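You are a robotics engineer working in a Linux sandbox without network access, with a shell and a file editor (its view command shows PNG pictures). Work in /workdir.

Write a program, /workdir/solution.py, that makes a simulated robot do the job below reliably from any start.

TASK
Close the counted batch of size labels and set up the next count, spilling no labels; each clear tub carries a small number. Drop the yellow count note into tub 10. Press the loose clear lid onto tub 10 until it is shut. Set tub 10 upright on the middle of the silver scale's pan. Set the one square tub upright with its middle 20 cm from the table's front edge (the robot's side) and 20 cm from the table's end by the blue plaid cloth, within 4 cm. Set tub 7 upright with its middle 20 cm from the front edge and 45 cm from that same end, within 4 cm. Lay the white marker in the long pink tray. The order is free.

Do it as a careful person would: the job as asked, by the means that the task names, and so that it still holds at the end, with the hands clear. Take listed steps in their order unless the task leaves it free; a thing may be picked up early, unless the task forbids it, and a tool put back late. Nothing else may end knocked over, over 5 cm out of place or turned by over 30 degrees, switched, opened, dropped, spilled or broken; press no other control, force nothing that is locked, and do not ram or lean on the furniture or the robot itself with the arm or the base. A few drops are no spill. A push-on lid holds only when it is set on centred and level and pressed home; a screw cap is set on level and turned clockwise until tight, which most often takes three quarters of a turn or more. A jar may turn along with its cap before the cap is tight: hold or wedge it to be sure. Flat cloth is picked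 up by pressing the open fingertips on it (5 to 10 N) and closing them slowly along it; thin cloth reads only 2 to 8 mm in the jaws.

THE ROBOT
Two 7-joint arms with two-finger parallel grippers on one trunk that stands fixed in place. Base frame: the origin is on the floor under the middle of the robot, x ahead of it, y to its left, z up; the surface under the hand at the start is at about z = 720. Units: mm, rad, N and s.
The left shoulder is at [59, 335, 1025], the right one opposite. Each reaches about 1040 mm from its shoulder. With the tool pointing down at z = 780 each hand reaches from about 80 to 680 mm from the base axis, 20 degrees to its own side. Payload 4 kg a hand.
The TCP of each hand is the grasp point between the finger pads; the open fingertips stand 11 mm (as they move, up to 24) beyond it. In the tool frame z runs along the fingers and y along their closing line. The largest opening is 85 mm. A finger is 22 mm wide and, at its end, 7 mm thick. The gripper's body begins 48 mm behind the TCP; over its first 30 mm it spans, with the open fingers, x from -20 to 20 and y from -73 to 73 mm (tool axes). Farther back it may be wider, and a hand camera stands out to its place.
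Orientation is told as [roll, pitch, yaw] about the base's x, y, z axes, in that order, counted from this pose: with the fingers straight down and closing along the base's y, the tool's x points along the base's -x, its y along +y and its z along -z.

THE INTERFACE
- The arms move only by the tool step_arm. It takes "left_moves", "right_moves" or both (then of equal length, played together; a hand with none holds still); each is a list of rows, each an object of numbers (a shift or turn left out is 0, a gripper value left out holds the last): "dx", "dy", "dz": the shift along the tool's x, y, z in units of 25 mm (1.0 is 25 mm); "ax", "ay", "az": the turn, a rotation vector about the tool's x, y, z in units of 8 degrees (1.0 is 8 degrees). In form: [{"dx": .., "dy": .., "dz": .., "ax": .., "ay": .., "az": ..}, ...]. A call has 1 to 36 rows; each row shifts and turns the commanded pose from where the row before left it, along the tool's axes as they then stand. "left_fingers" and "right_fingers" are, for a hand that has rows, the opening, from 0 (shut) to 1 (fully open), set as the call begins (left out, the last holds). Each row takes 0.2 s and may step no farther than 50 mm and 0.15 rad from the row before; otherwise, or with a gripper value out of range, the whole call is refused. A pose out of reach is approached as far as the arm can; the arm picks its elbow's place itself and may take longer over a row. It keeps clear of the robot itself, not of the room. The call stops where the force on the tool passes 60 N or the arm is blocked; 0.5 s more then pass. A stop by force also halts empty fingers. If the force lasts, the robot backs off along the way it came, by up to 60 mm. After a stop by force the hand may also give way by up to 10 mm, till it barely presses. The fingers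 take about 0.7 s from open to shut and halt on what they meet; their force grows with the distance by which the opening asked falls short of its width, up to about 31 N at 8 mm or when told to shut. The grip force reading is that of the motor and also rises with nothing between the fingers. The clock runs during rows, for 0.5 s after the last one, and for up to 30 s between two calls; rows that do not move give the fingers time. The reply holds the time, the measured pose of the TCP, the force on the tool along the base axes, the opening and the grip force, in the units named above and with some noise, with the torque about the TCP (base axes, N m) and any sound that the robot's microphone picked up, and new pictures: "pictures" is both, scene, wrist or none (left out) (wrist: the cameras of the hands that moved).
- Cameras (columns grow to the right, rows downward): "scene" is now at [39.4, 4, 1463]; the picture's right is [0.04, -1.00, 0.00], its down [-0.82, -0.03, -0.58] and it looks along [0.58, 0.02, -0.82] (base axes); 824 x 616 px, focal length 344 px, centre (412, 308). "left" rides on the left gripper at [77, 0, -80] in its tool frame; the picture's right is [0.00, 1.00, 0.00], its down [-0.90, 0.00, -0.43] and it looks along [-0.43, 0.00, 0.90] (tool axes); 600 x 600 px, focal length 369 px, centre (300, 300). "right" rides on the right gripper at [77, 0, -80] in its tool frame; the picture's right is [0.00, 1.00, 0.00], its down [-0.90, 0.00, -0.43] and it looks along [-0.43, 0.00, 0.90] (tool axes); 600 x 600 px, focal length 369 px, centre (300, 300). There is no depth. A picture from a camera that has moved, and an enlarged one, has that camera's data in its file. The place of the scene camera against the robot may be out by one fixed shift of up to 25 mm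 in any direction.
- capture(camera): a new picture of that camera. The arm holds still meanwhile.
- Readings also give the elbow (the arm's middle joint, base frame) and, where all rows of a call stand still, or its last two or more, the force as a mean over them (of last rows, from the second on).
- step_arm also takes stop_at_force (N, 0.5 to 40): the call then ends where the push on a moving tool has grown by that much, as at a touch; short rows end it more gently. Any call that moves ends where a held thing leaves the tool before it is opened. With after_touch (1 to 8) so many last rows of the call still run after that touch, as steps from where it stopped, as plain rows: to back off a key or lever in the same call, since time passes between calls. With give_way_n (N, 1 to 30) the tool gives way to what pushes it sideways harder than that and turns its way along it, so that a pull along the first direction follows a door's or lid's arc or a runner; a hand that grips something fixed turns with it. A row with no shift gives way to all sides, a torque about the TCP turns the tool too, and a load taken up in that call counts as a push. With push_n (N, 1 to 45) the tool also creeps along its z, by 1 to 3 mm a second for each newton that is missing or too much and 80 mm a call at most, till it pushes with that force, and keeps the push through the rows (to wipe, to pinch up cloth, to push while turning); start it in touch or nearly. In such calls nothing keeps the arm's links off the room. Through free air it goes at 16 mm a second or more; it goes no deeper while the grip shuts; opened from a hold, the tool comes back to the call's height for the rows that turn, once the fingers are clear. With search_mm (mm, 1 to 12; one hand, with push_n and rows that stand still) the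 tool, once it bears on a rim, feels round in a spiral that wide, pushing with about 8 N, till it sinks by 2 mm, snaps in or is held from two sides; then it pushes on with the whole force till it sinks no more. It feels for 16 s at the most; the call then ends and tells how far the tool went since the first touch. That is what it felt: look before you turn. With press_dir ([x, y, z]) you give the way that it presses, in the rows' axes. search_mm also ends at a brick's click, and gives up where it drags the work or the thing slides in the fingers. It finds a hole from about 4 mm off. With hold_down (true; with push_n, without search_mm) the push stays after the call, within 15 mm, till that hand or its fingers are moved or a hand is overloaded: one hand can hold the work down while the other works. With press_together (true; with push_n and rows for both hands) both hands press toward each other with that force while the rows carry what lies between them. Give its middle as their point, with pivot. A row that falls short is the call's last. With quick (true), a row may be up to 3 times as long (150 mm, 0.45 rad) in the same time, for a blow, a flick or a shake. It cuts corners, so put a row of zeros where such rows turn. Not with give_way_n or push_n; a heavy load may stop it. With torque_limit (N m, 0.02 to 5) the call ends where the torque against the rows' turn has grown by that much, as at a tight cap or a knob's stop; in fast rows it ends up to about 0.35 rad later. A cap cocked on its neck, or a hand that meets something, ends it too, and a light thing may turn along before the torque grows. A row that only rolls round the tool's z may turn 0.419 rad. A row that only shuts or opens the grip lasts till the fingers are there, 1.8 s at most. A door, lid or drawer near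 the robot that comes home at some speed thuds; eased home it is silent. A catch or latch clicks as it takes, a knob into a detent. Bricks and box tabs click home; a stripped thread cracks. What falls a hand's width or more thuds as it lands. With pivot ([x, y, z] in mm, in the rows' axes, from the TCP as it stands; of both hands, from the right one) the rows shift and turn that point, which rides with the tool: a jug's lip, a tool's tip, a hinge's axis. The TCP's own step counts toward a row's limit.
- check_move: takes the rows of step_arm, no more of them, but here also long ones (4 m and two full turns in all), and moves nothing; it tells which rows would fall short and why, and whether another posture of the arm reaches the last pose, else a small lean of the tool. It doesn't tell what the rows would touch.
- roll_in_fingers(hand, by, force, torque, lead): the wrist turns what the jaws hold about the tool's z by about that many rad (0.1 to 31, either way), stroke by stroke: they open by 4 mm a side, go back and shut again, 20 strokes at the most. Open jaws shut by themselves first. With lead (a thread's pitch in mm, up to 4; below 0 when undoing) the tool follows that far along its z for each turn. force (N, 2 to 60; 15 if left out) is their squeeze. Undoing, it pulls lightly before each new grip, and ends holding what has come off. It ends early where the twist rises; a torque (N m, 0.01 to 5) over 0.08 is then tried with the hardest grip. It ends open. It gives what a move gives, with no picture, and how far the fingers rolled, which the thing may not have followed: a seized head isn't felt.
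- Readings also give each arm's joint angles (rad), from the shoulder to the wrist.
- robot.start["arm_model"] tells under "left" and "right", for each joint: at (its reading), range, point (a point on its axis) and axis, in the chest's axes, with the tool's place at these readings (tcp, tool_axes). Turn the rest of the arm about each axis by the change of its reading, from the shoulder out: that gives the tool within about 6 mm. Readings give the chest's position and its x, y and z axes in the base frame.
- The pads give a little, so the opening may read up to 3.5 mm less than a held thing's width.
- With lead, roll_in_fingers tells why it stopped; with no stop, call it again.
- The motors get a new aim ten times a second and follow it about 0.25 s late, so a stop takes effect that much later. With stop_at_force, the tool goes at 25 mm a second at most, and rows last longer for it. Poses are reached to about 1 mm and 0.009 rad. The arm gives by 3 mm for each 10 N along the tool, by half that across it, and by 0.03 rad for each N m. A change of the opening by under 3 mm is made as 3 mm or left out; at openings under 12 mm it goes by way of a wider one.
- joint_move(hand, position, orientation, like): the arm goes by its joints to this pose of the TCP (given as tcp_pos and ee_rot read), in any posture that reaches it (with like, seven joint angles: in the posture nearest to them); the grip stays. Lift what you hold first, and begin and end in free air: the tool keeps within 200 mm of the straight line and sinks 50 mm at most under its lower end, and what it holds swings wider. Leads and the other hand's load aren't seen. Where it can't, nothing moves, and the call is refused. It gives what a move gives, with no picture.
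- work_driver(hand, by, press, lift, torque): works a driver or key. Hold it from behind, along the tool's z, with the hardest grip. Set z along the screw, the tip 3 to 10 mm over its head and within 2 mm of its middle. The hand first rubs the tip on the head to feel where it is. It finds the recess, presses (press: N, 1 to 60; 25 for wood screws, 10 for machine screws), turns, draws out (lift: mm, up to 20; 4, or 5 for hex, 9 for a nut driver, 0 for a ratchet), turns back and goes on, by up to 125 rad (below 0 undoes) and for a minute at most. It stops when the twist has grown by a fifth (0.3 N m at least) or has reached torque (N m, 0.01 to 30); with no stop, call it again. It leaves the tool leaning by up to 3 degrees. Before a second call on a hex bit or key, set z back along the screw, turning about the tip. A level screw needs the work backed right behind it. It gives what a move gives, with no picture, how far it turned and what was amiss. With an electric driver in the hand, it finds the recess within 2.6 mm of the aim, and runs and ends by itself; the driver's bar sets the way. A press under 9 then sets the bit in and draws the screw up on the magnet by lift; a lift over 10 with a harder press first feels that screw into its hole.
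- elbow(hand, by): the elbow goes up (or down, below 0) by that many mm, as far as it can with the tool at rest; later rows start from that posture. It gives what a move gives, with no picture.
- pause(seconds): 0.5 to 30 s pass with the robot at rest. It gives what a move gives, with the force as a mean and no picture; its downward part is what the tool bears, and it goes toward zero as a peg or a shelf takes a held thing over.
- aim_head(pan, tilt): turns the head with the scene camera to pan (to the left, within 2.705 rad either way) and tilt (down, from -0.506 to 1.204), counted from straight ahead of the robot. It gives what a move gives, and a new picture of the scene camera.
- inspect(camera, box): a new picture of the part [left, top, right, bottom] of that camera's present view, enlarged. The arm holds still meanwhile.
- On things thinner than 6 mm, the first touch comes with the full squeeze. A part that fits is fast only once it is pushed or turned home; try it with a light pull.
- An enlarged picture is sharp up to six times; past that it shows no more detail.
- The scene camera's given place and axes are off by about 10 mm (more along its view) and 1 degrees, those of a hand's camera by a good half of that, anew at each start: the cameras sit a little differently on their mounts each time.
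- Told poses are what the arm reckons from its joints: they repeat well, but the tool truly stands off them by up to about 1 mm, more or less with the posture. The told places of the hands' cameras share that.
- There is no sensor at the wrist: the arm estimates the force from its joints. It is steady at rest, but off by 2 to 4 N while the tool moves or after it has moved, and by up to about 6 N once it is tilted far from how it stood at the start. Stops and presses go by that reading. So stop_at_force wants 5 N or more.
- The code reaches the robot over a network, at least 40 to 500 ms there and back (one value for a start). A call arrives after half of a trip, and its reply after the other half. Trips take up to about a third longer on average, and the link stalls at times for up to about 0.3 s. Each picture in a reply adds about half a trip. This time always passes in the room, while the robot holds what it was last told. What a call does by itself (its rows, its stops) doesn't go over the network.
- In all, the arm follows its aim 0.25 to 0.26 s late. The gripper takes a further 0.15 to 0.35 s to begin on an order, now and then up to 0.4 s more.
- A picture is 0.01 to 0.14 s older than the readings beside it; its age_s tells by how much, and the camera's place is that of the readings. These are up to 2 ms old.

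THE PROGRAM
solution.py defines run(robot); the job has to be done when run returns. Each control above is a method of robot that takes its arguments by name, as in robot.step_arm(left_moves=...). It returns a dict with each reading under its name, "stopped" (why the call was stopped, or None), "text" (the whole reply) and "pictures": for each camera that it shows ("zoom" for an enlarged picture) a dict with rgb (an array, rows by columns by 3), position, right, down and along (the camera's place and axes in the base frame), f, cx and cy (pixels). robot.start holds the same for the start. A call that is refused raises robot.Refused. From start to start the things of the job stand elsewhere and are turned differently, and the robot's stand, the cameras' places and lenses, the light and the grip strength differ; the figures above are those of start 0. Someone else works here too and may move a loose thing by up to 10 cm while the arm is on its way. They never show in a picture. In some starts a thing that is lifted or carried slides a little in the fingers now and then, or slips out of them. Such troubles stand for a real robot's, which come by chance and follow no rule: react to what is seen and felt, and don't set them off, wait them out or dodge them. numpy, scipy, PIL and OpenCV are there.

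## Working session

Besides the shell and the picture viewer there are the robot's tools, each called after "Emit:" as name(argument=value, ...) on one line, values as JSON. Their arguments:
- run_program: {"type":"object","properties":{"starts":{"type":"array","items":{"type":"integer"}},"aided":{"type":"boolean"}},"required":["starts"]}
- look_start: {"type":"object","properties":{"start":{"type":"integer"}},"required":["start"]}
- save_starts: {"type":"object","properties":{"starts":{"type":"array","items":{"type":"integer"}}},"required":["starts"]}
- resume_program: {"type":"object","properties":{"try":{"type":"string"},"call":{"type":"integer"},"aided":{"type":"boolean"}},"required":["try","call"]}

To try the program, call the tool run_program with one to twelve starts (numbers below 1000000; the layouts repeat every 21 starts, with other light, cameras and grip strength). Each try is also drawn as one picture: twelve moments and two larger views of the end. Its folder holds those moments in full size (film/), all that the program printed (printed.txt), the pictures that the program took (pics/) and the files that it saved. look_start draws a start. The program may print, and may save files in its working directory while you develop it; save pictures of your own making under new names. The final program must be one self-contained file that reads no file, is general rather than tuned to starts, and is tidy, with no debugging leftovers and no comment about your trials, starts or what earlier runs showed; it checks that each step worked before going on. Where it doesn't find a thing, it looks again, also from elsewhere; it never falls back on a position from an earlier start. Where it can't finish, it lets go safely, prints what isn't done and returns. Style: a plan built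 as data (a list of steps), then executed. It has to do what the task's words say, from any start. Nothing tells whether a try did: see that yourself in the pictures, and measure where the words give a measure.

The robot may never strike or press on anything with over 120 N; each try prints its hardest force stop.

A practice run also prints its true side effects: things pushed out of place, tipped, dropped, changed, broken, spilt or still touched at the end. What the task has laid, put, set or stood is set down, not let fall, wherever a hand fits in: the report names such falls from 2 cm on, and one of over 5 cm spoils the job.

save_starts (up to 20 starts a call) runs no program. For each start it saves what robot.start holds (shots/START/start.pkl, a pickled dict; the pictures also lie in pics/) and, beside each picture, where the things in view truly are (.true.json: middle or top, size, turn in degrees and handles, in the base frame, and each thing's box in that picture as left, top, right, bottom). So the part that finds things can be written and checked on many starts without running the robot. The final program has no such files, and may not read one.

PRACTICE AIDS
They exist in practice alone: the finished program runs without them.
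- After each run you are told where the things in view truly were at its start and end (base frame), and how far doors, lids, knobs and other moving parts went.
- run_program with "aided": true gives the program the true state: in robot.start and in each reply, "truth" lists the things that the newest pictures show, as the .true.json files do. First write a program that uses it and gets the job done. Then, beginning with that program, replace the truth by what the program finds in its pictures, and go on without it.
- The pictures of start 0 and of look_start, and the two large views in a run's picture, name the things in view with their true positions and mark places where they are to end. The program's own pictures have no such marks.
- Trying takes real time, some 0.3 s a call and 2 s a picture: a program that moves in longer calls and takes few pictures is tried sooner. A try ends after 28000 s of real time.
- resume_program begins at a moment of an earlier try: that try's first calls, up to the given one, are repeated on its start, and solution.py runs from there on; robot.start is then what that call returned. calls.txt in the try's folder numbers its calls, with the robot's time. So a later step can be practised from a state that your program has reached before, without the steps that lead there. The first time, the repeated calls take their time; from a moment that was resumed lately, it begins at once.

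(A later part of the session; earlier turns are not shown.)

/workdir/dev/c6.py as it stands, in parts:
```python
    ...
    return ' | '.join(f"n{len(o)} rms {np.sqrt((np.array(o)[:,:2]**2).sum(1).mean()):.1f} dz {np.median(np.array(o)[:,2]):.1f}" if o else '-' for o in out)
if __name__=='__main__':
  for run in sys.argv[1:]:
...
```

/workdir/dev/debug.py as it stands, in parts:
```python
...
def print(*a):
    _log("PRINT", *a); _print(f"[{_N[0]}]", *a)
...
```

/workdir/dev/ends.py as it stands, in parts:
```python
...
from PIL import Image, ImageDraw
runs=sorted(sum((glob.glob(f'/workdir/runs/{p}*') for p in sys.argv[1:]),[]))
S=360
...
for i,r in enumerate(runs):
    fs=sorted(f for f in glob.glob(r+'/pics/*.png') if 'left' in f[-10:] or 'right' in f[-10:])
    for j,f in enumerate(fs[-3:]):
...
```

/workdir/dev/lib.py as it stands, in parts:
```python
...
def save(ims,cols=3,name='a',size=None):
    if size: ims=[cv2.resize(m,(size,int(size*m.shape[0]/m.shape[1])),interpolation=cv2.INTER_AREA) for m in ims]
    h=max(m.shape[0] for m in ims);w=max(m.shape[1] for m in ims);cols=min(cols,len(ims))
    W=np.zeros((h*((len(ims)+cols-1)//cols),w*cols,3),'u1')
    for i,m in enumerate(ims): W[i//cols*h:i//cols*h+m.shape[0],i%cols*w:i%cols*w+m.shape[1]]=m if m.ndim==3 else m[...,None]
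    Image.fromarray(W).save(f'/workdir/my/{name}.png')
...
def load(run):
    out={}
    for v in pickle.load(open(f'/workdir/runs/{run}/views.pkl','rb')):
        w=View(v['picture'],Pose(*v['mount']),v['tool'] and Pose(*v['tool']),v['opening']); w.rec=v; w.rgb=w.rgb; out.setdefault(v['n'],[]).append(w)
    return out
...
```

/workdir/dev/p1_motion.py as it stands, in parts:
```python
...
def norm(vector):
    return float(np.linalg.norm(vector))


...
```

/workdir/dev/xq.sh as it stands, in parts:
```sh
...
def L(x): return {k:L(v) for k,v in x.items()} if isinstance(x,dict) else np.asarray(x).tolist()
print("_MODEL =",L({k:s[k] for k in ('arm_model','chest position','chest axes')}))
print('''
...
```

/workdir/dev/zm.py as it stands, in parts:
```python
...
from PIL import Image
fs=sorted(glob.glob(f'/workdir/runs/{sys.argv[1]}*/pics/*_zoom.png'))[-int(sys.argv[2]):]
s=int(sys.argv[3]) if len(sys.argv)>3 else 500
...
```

View /workdir/my/a.png

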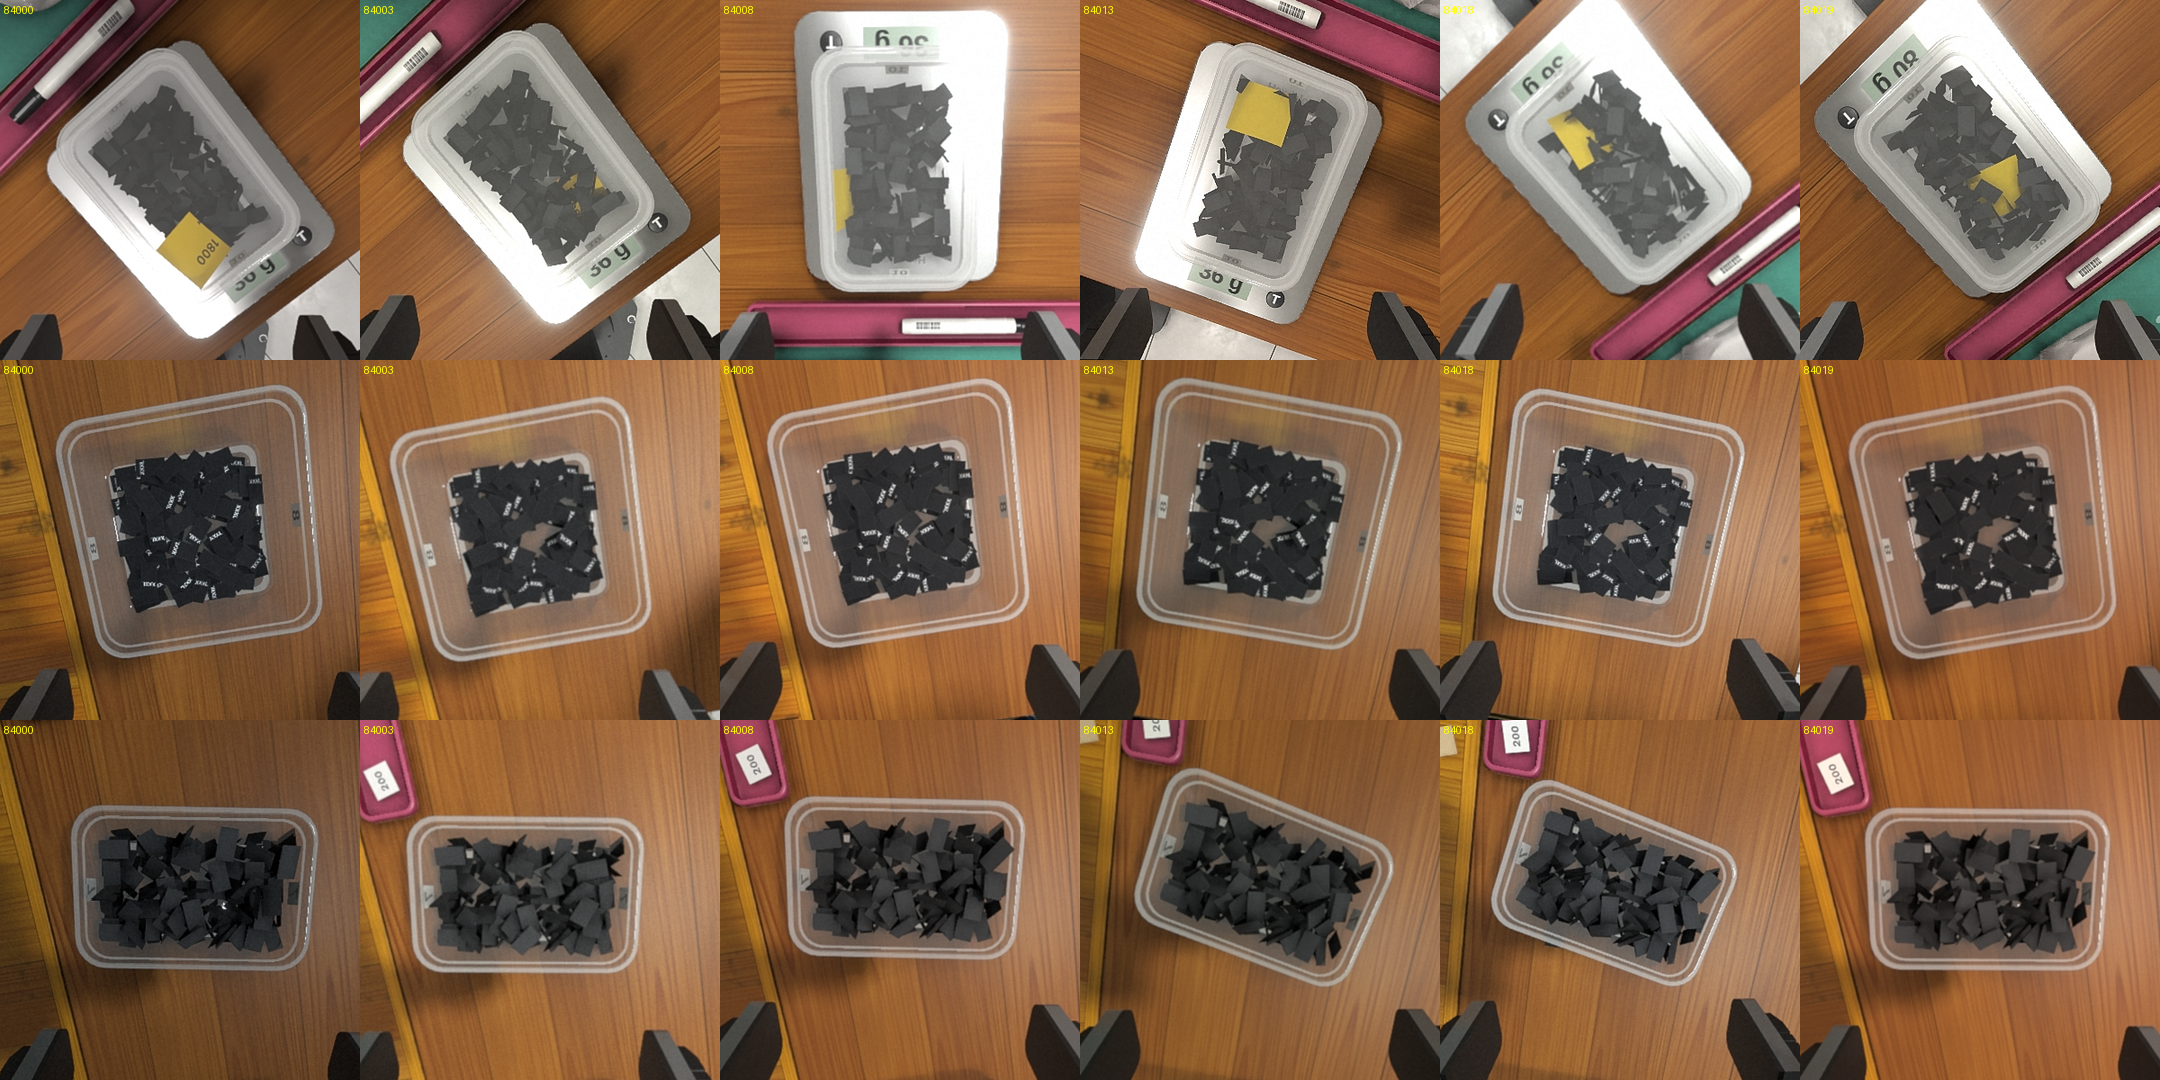

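```bash
cd /workdir && python3 - <<'E'
import glob
from PIL import Image, ImageDraw
r='runs/103_start84018/pics/'
o=Image.new('RGB',(2000,1000))
for i,n in enumerate(['424_left','439_left','441_left','448_left','465_left']):
    m=Image.open(r+n+'.png').convert('RGB').resize((500,500)); ImageDraw.Draw(m).text((4,4),n,fill=(255,255,0)); o.paste(m,((i%4)*500,(i//4)*500))
o.paste(Image.open(r+'483_left.png').convert('RGB').crop((160,190,310,340)).resize((500,500),Image.LANCZOS),(500,500))
fs=sorted(f for f in glob.glob('runs/103_start84019/pics/*right.png'))
print(fs[-8:])
for i,f in enumerate((fs[-5],fs[-1])): o.paste(Image.open(f).convert('RGB').crop((100,20,500,420)).resize((500,500),Image.LANCZOS),(1000+500*i,500))
o.save('my/a.png')
E
```

```text
['runs/103_start84019/pics/290_right.png', 'runs/103_start84019/pics/293_right.png', 'runs/103_start84019/pics/297_right.png', 'runs/103_start84019/pics/299_right.png', 'runs/103_start84019/pics/352_right.png', 'runs/103_start84019/pics/356_right.png', 'runs/103_start84019/pics/360_right.png', 'runs/103_start84019/pics/362_right.png']
```

View /workdir/my/a.png

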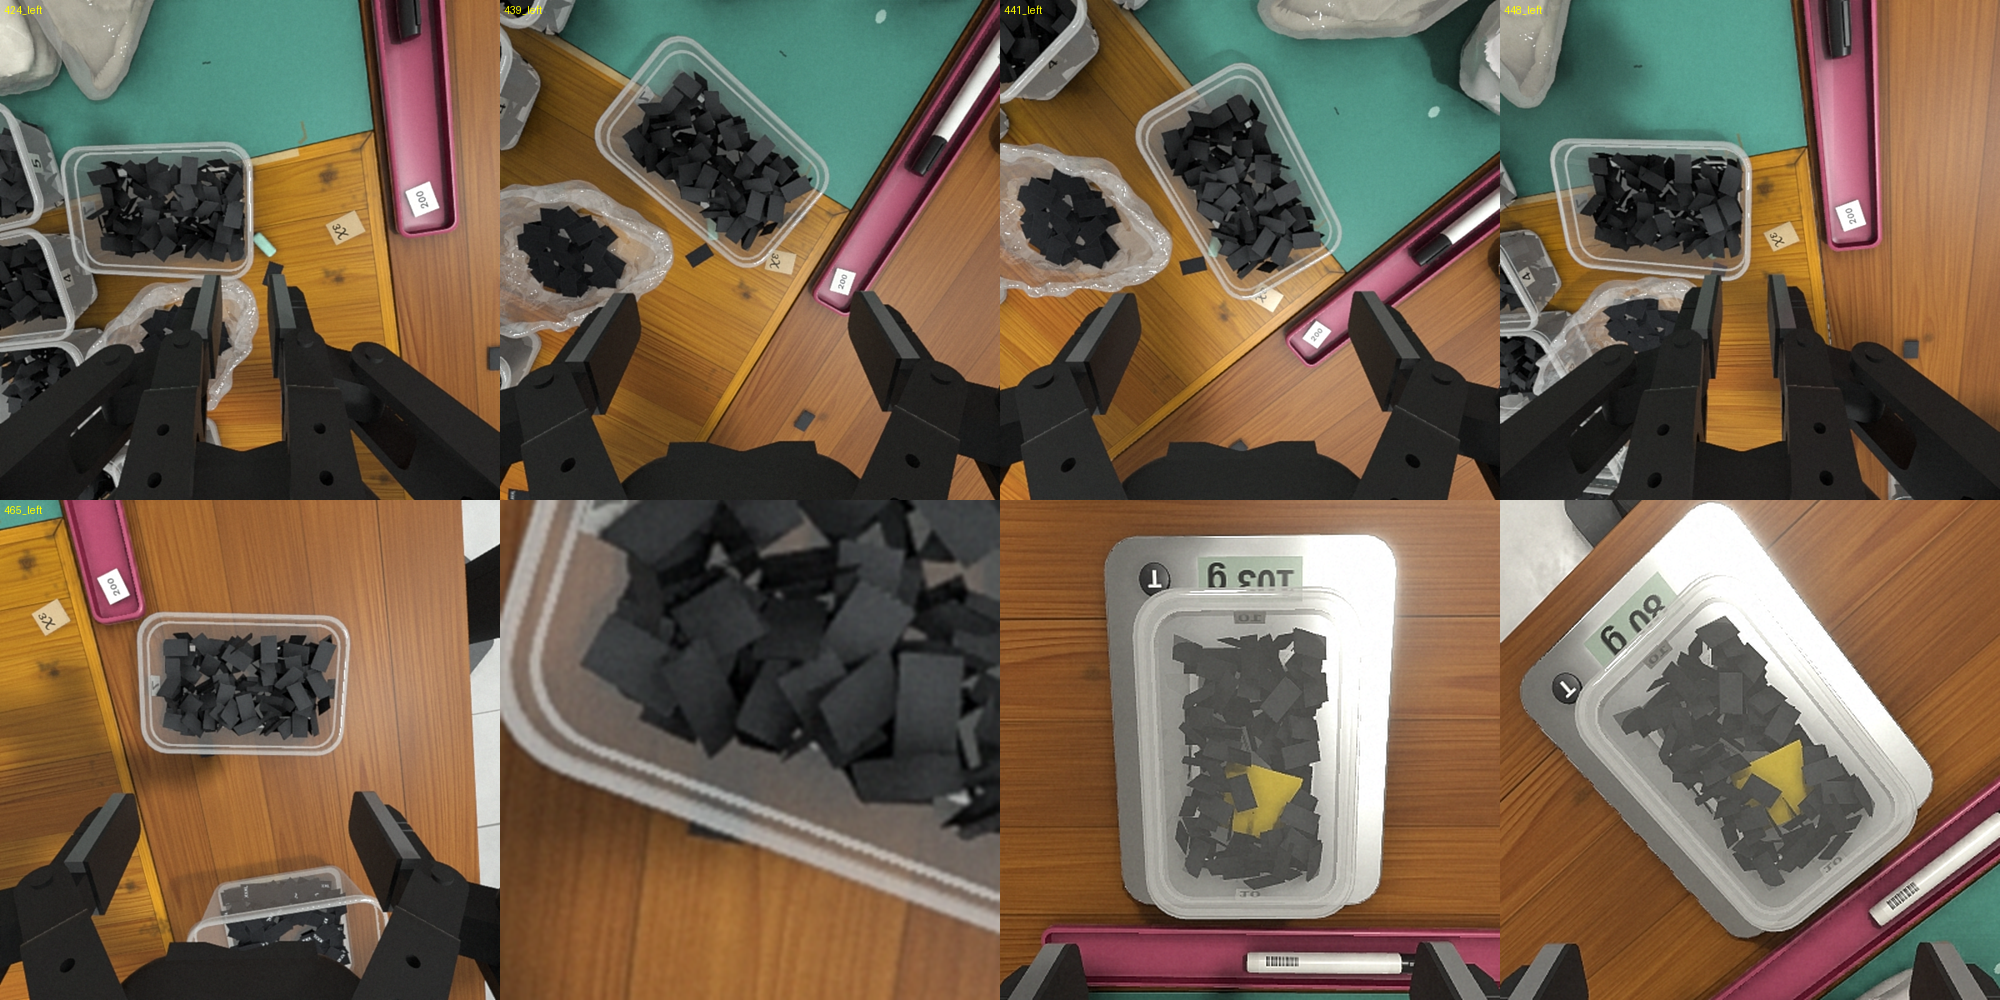

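```bash
cd /workdir && cat > dev/top.py <<'E'
# top.py run x y half [from to]: every hand picture that sees this table spot, warped to a top view
import sys,glob,json,cv2,numpy as np
run=glob.glob(f'/workdir/runs/{sys.argv[1]}*')[0]; x,y,H=map(float,sys.argv[2:5]); a,b=(map(int,sys.argv[5:7]) if len(sys.argv)>6 else (0,9999))
S=int(sys.argv[7]) if len(sys.argv)>7 else 250
u=np.linspace(H,-H,S); P=np.stack(np.broadcast_arrays(x+u[:,None],y+u[None,:],720.),-1)
out=[]
for f in sorted(glob.glob(run+'/pics/*.png')):
    n=int(f.split('/')[-1][:3])
    if 'zoom' in f or not a<=n<=b: continue
    j=json.load(open(f[:-4]+'.json')); d=P-j['position']; z=d@j['along']
    c=j['cx']+j['f']*(d@j['right'])/z; r=j['cy']+j['f']*(d@j['down'])/z
    im=cv2.imread(f); m=S//2
    if z[m,m]<0 or not(0<c[m,m]<im.shape[1] and 0<r[m,m]<im.shape[0]): continue
    w=cv2.remap(im,np.where(z>0,c,-9).astype('f4'),r.astype('f4'),cv2.INTER_LINEAR); cv2.putText(w,f.split('/')[-1][:5],(3,14),0,.5,(0,255,255),1); out.append(w)
C=2000//S
while len(out)%C: out.append(out[0]*0)
cv2.imwrite('/workdir/my/a.png',np.vstack([np.hstack(out[i:i+C]) for i in range(0,len(out),C)])); print(len(out))
E
python3 - <<'E'
import json,numpy as np
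j=json.load(open('/workdir/runs/103_start84018/pics/439_left.json'))
c,r=(805-500)*1.2,420*1.2
d=np.array(j['along'])+(c-300)/j['f']*np.array(j['right'])+(r-300)/j['f']*np.array(j['down'])
print(np.array(j['position'])+d*(720-j['position'][2])/d[2])
E
python3 dev/top.py 103_start84018 530 130 130 0 400
```

```text
[584.63897363 132.47414807 720.        ]
48
```

View /workdir/my/a.png

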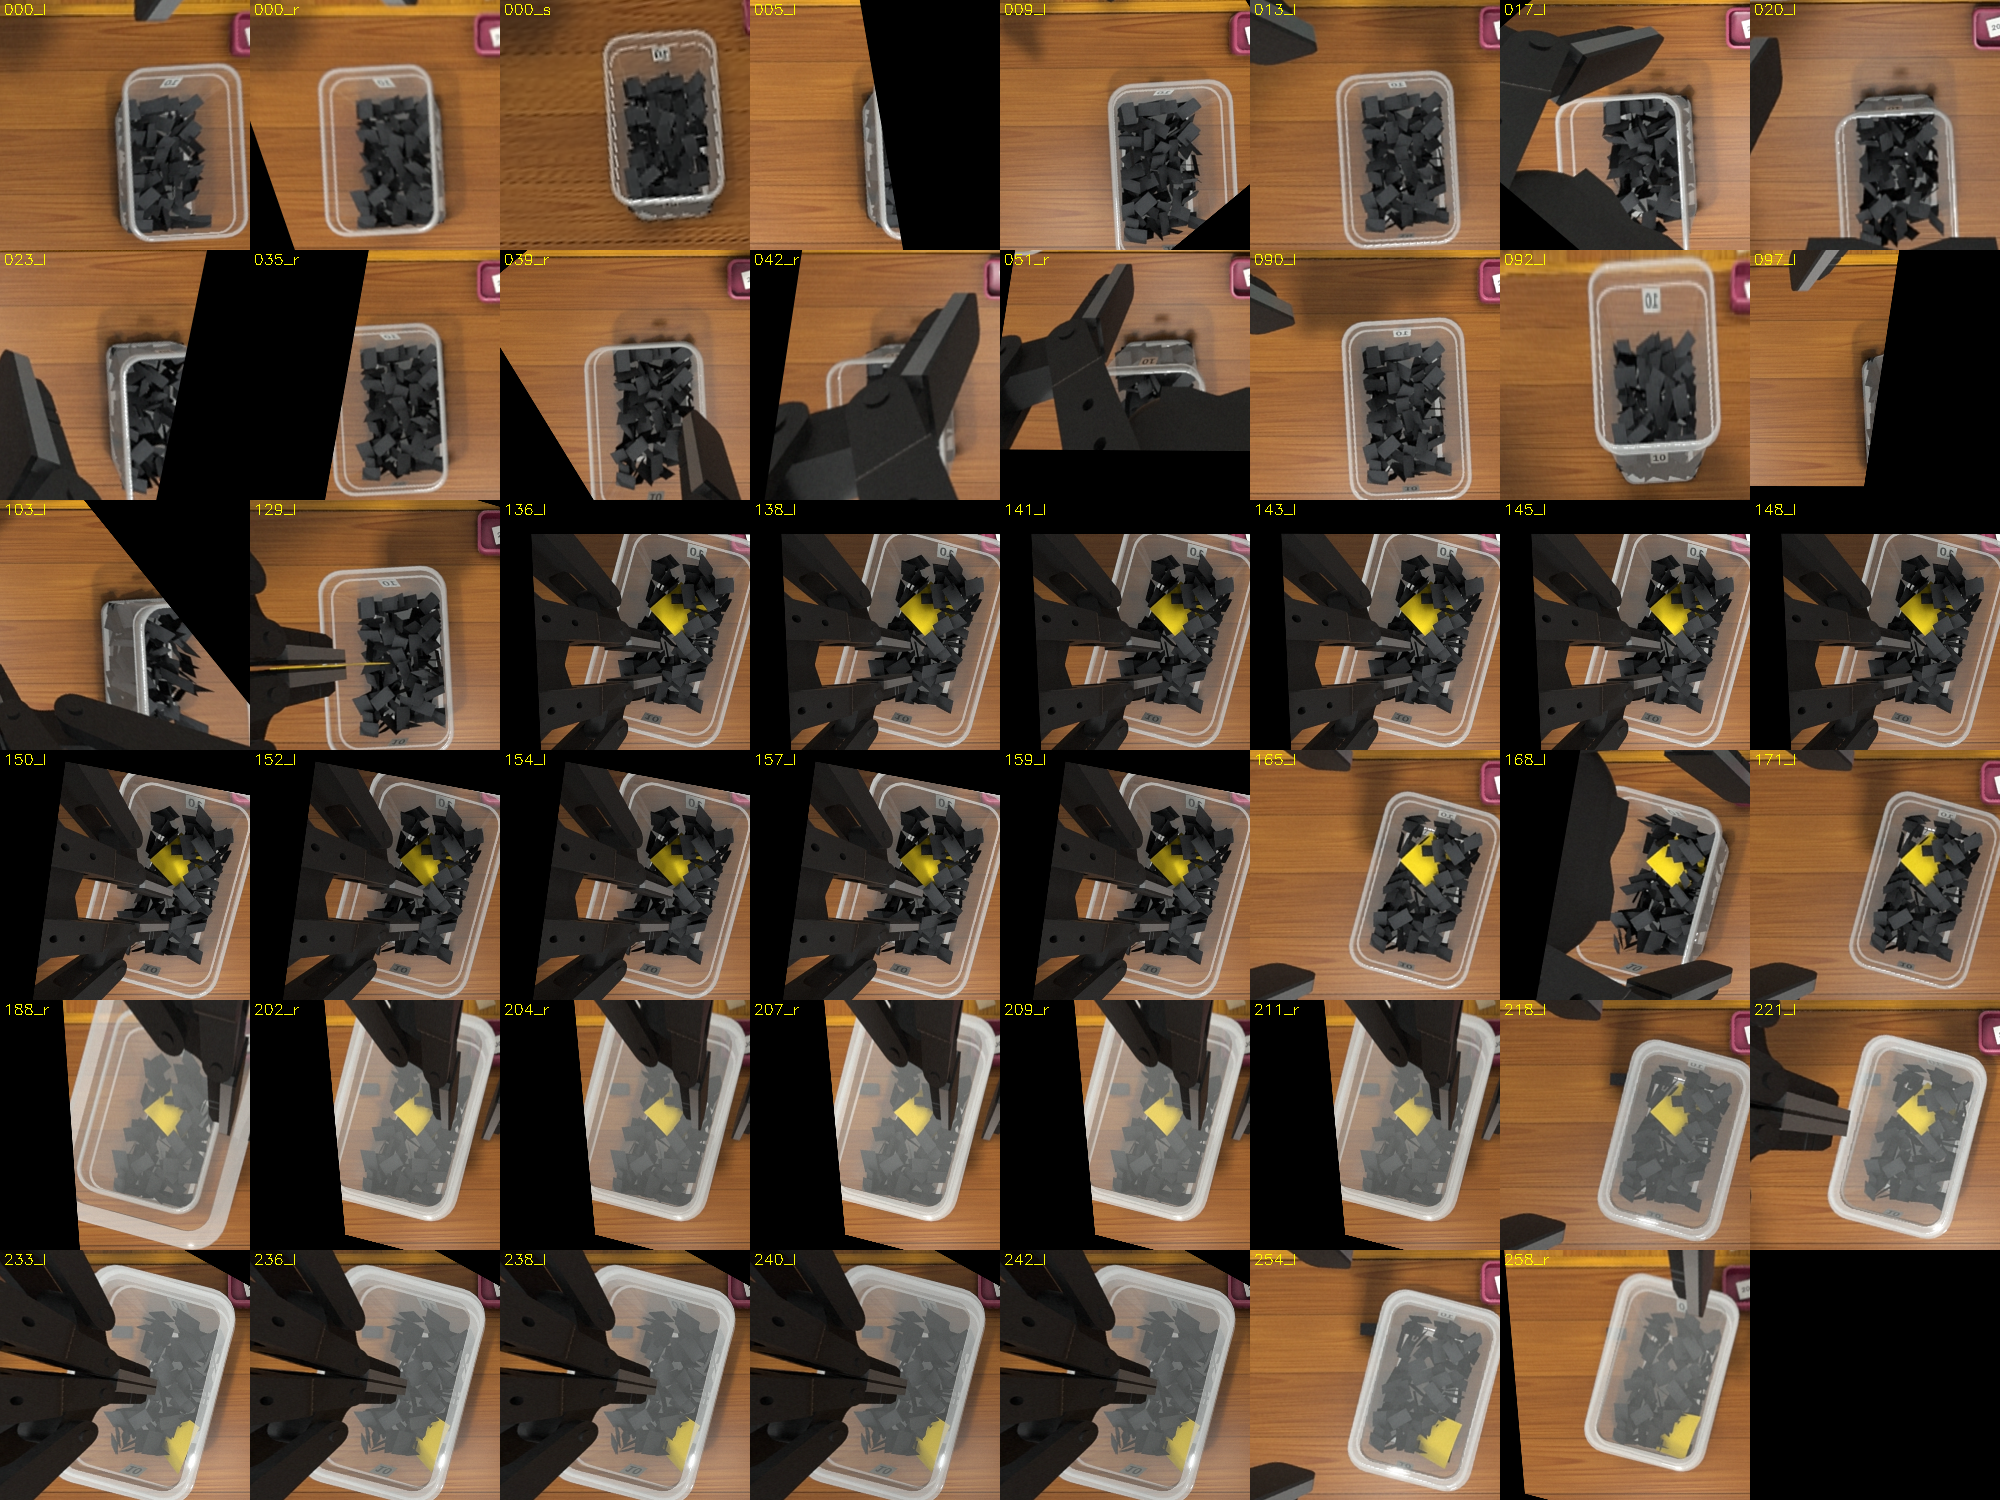

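```bash
cd /workdir && cat > dev/loose.py <<'E'
# loose.py prefix...: dark label-sized blobs lying on bare wood, by table position and first picture
import sys,glob,json,cv2,numpy as np
from multiprocessing import Pool
def scan(run):
    hits=[]
    for f in sorted(glob.glob(run+'/pics/*.png')):
        if 'zoom' in f or 'scene' in f: continue
        im=cv2.imread(f).astype('f4'); b,g,r=cv2.split(im); j=json.load(open(f[:-4]+'.json'))
        warm=(r-b)/(r+b+20); dark=((warm<0.12)&(r<135)).astype('u1'); wood=((warm>0.2)|(r>140)|(g>r+15))
        n,lab,st,ce=cv2.connectedComponentsWithStats(dark)
        for k in range(1,n):
            if not 60<st[k,4]<4000: continue
            x,y,w,h=st[k,:4]
            if x<3 or y<3 or x+w>597 or y+h>597: continue
            d=np.array(j['along'])+(ce[k,0]-300)/j['f']*np.array(j['right'])+(ce[k,1]-300)/j['f']*np.array(j['down'])
            if d[2]>-0.4: continue
            t=(721-j['position'][2])/d[2]; p=np.array(j['position'])+t*d
            area=st[k,4]*(t/j['f'])**2/abs(d[2])
            if not 130<area<480: continue
            s=np.s_[max(y-8,0):y+h+8,max(x-8,0):x+w+8]; m=(lab[s]==k).astype('u1')
            ring=(cv2.dilate(m,np.ones((11,11),'u1'))-cv2.dilate(m,np.ones((5,5),'u1')))>0
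            if (warm[s][ring]>0.2).mean()<0.5 or wood[s][ring].mean()<0.8: continue
            if st[k,4]/max(cv2.contourArea(cv2.convexHull(cv2.findNonZero(m))),1)<0.85: continue
            hits.append((int(f.split('/')[-1][:3]),p[:2],f,ce[k]))
    cl=[]
    for h in hits:
        for c in cl:
            if np.linalg.norm(c[0][1]-h[1])<22: c.append(h); break
        else: cl.append([h])
    return run,[c for c in cl if c[0][0]>55]
if __name__=='__main__':
    runs=sorted(r for p in sys.argv[1:] for r in glob.glob(f'/workdir/runs/{p}*') if len(glob.glob(r+'/pics/*.png'))>50)
    tiles=[]
    for run,cl in Pool(4).map(scan,runs):
        for c in cl:
            n,p,f,ce=c[0]
            t=cv2.getRectSubPix(cv2.imread(f),(200,200),tuple(map(float,ce))); cv2.putText(t,f'{run[14:17]} {run[23:]} {n} x{len(c)}',(2,12),0,.45,(0,255,255),1); cv2.putText(t,str(p.round()),(2,195),0,.45,(0,255,255),1); tiles.append(t)
    print(len(runs),'runs',len(tiles),'blobs')
    while len(tiles)%10 or not tiles: tiles.append(np.zeros((200,200,3),'u1'))
    cv2.imwrite('/workdir/my/a.png',np.vstack([np.hstack(tiles[i:i+10]) for i in range(0,min(len(tiles),80),10)]))
E
nproc; time python3 dev/loose.py 05 06 07 08 09 10
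```

```text
2
65 runs 196 blobs
real	0m42.028s
user	1m9.975s
sys	0m5.071s
```

View /workdir/my/a.png

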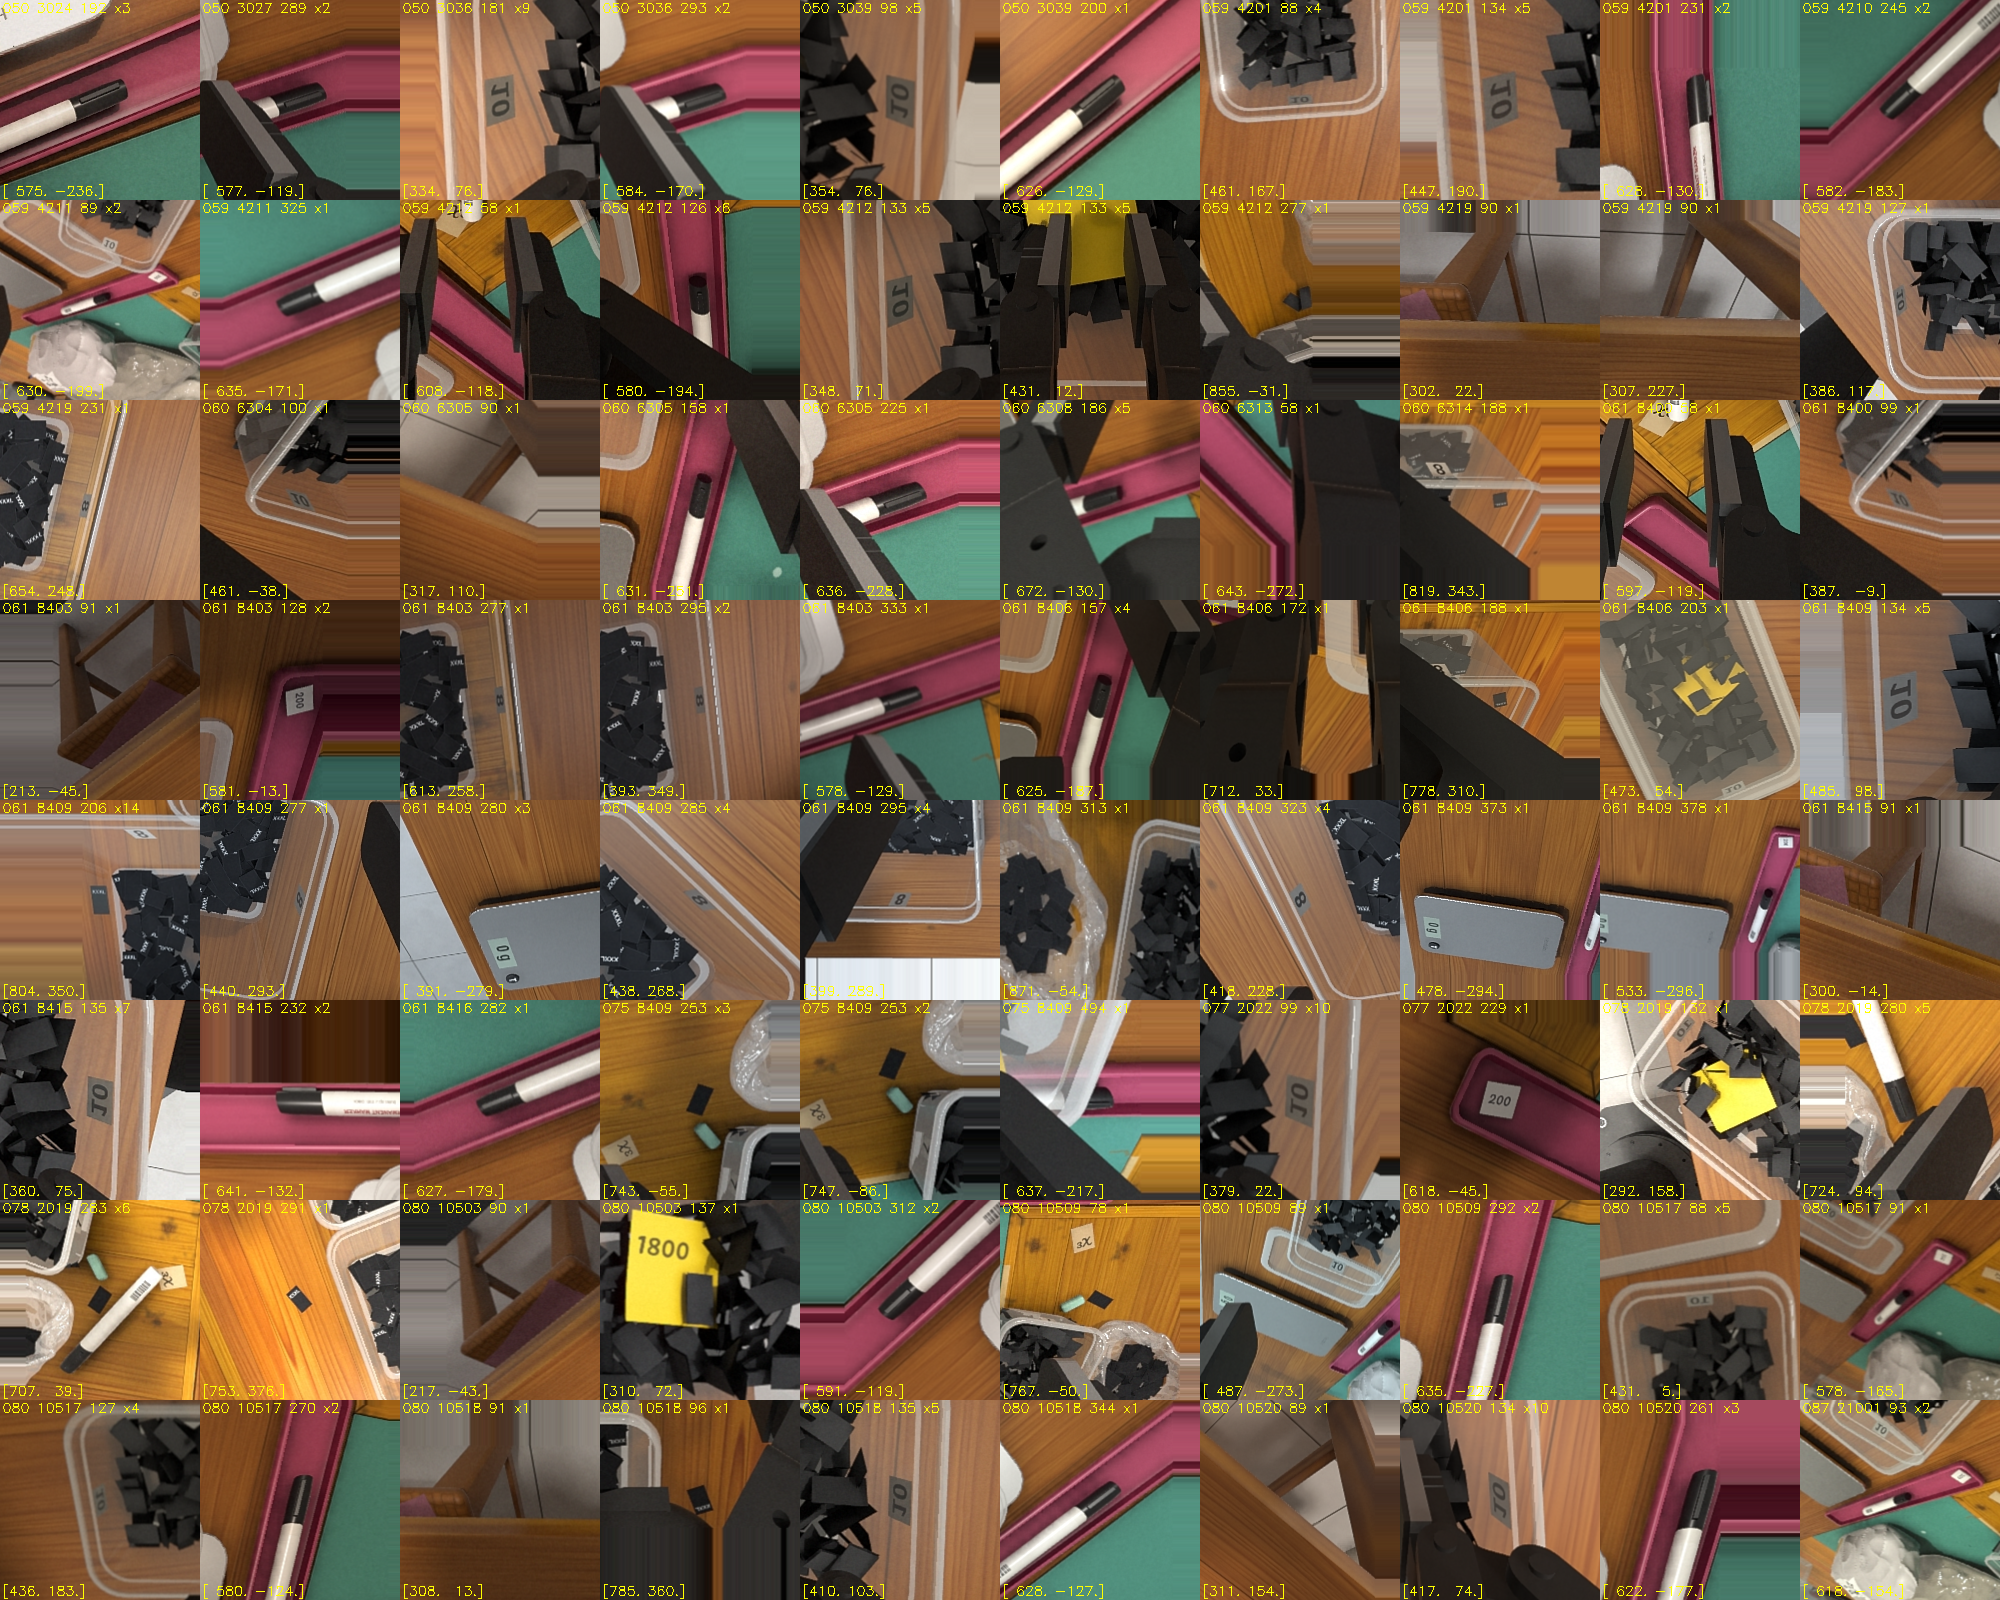

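```bash
cd /workdir && python3 - <<'E'
s=open('dev/loose.py').read()
s=s.replace("            if (warm[s][ring]>0.2).mean()<0.5 or wood[s][ring].mean()<0.8: continue\n",
"""            if ((warm[s]>0.2)&(g[s]>b[s]+8))[ring].mean()<0.6 or wood[s][ring].mean()<0.8 or (b[s]>g[s]+5)[ring].mean()>0.1: continue
            core=cv2.erode(m,np.ones((3,3),'u1'))>0
            if core.sum()<10 or g[s][core].std()>6 or p[0]<270: continue
""")
open('dev/loose.py','w').write(s)
E
python3 dev/loose.py 03 04 05 06 07 08 09 10
```

```text
82 runs 74 blobs
```

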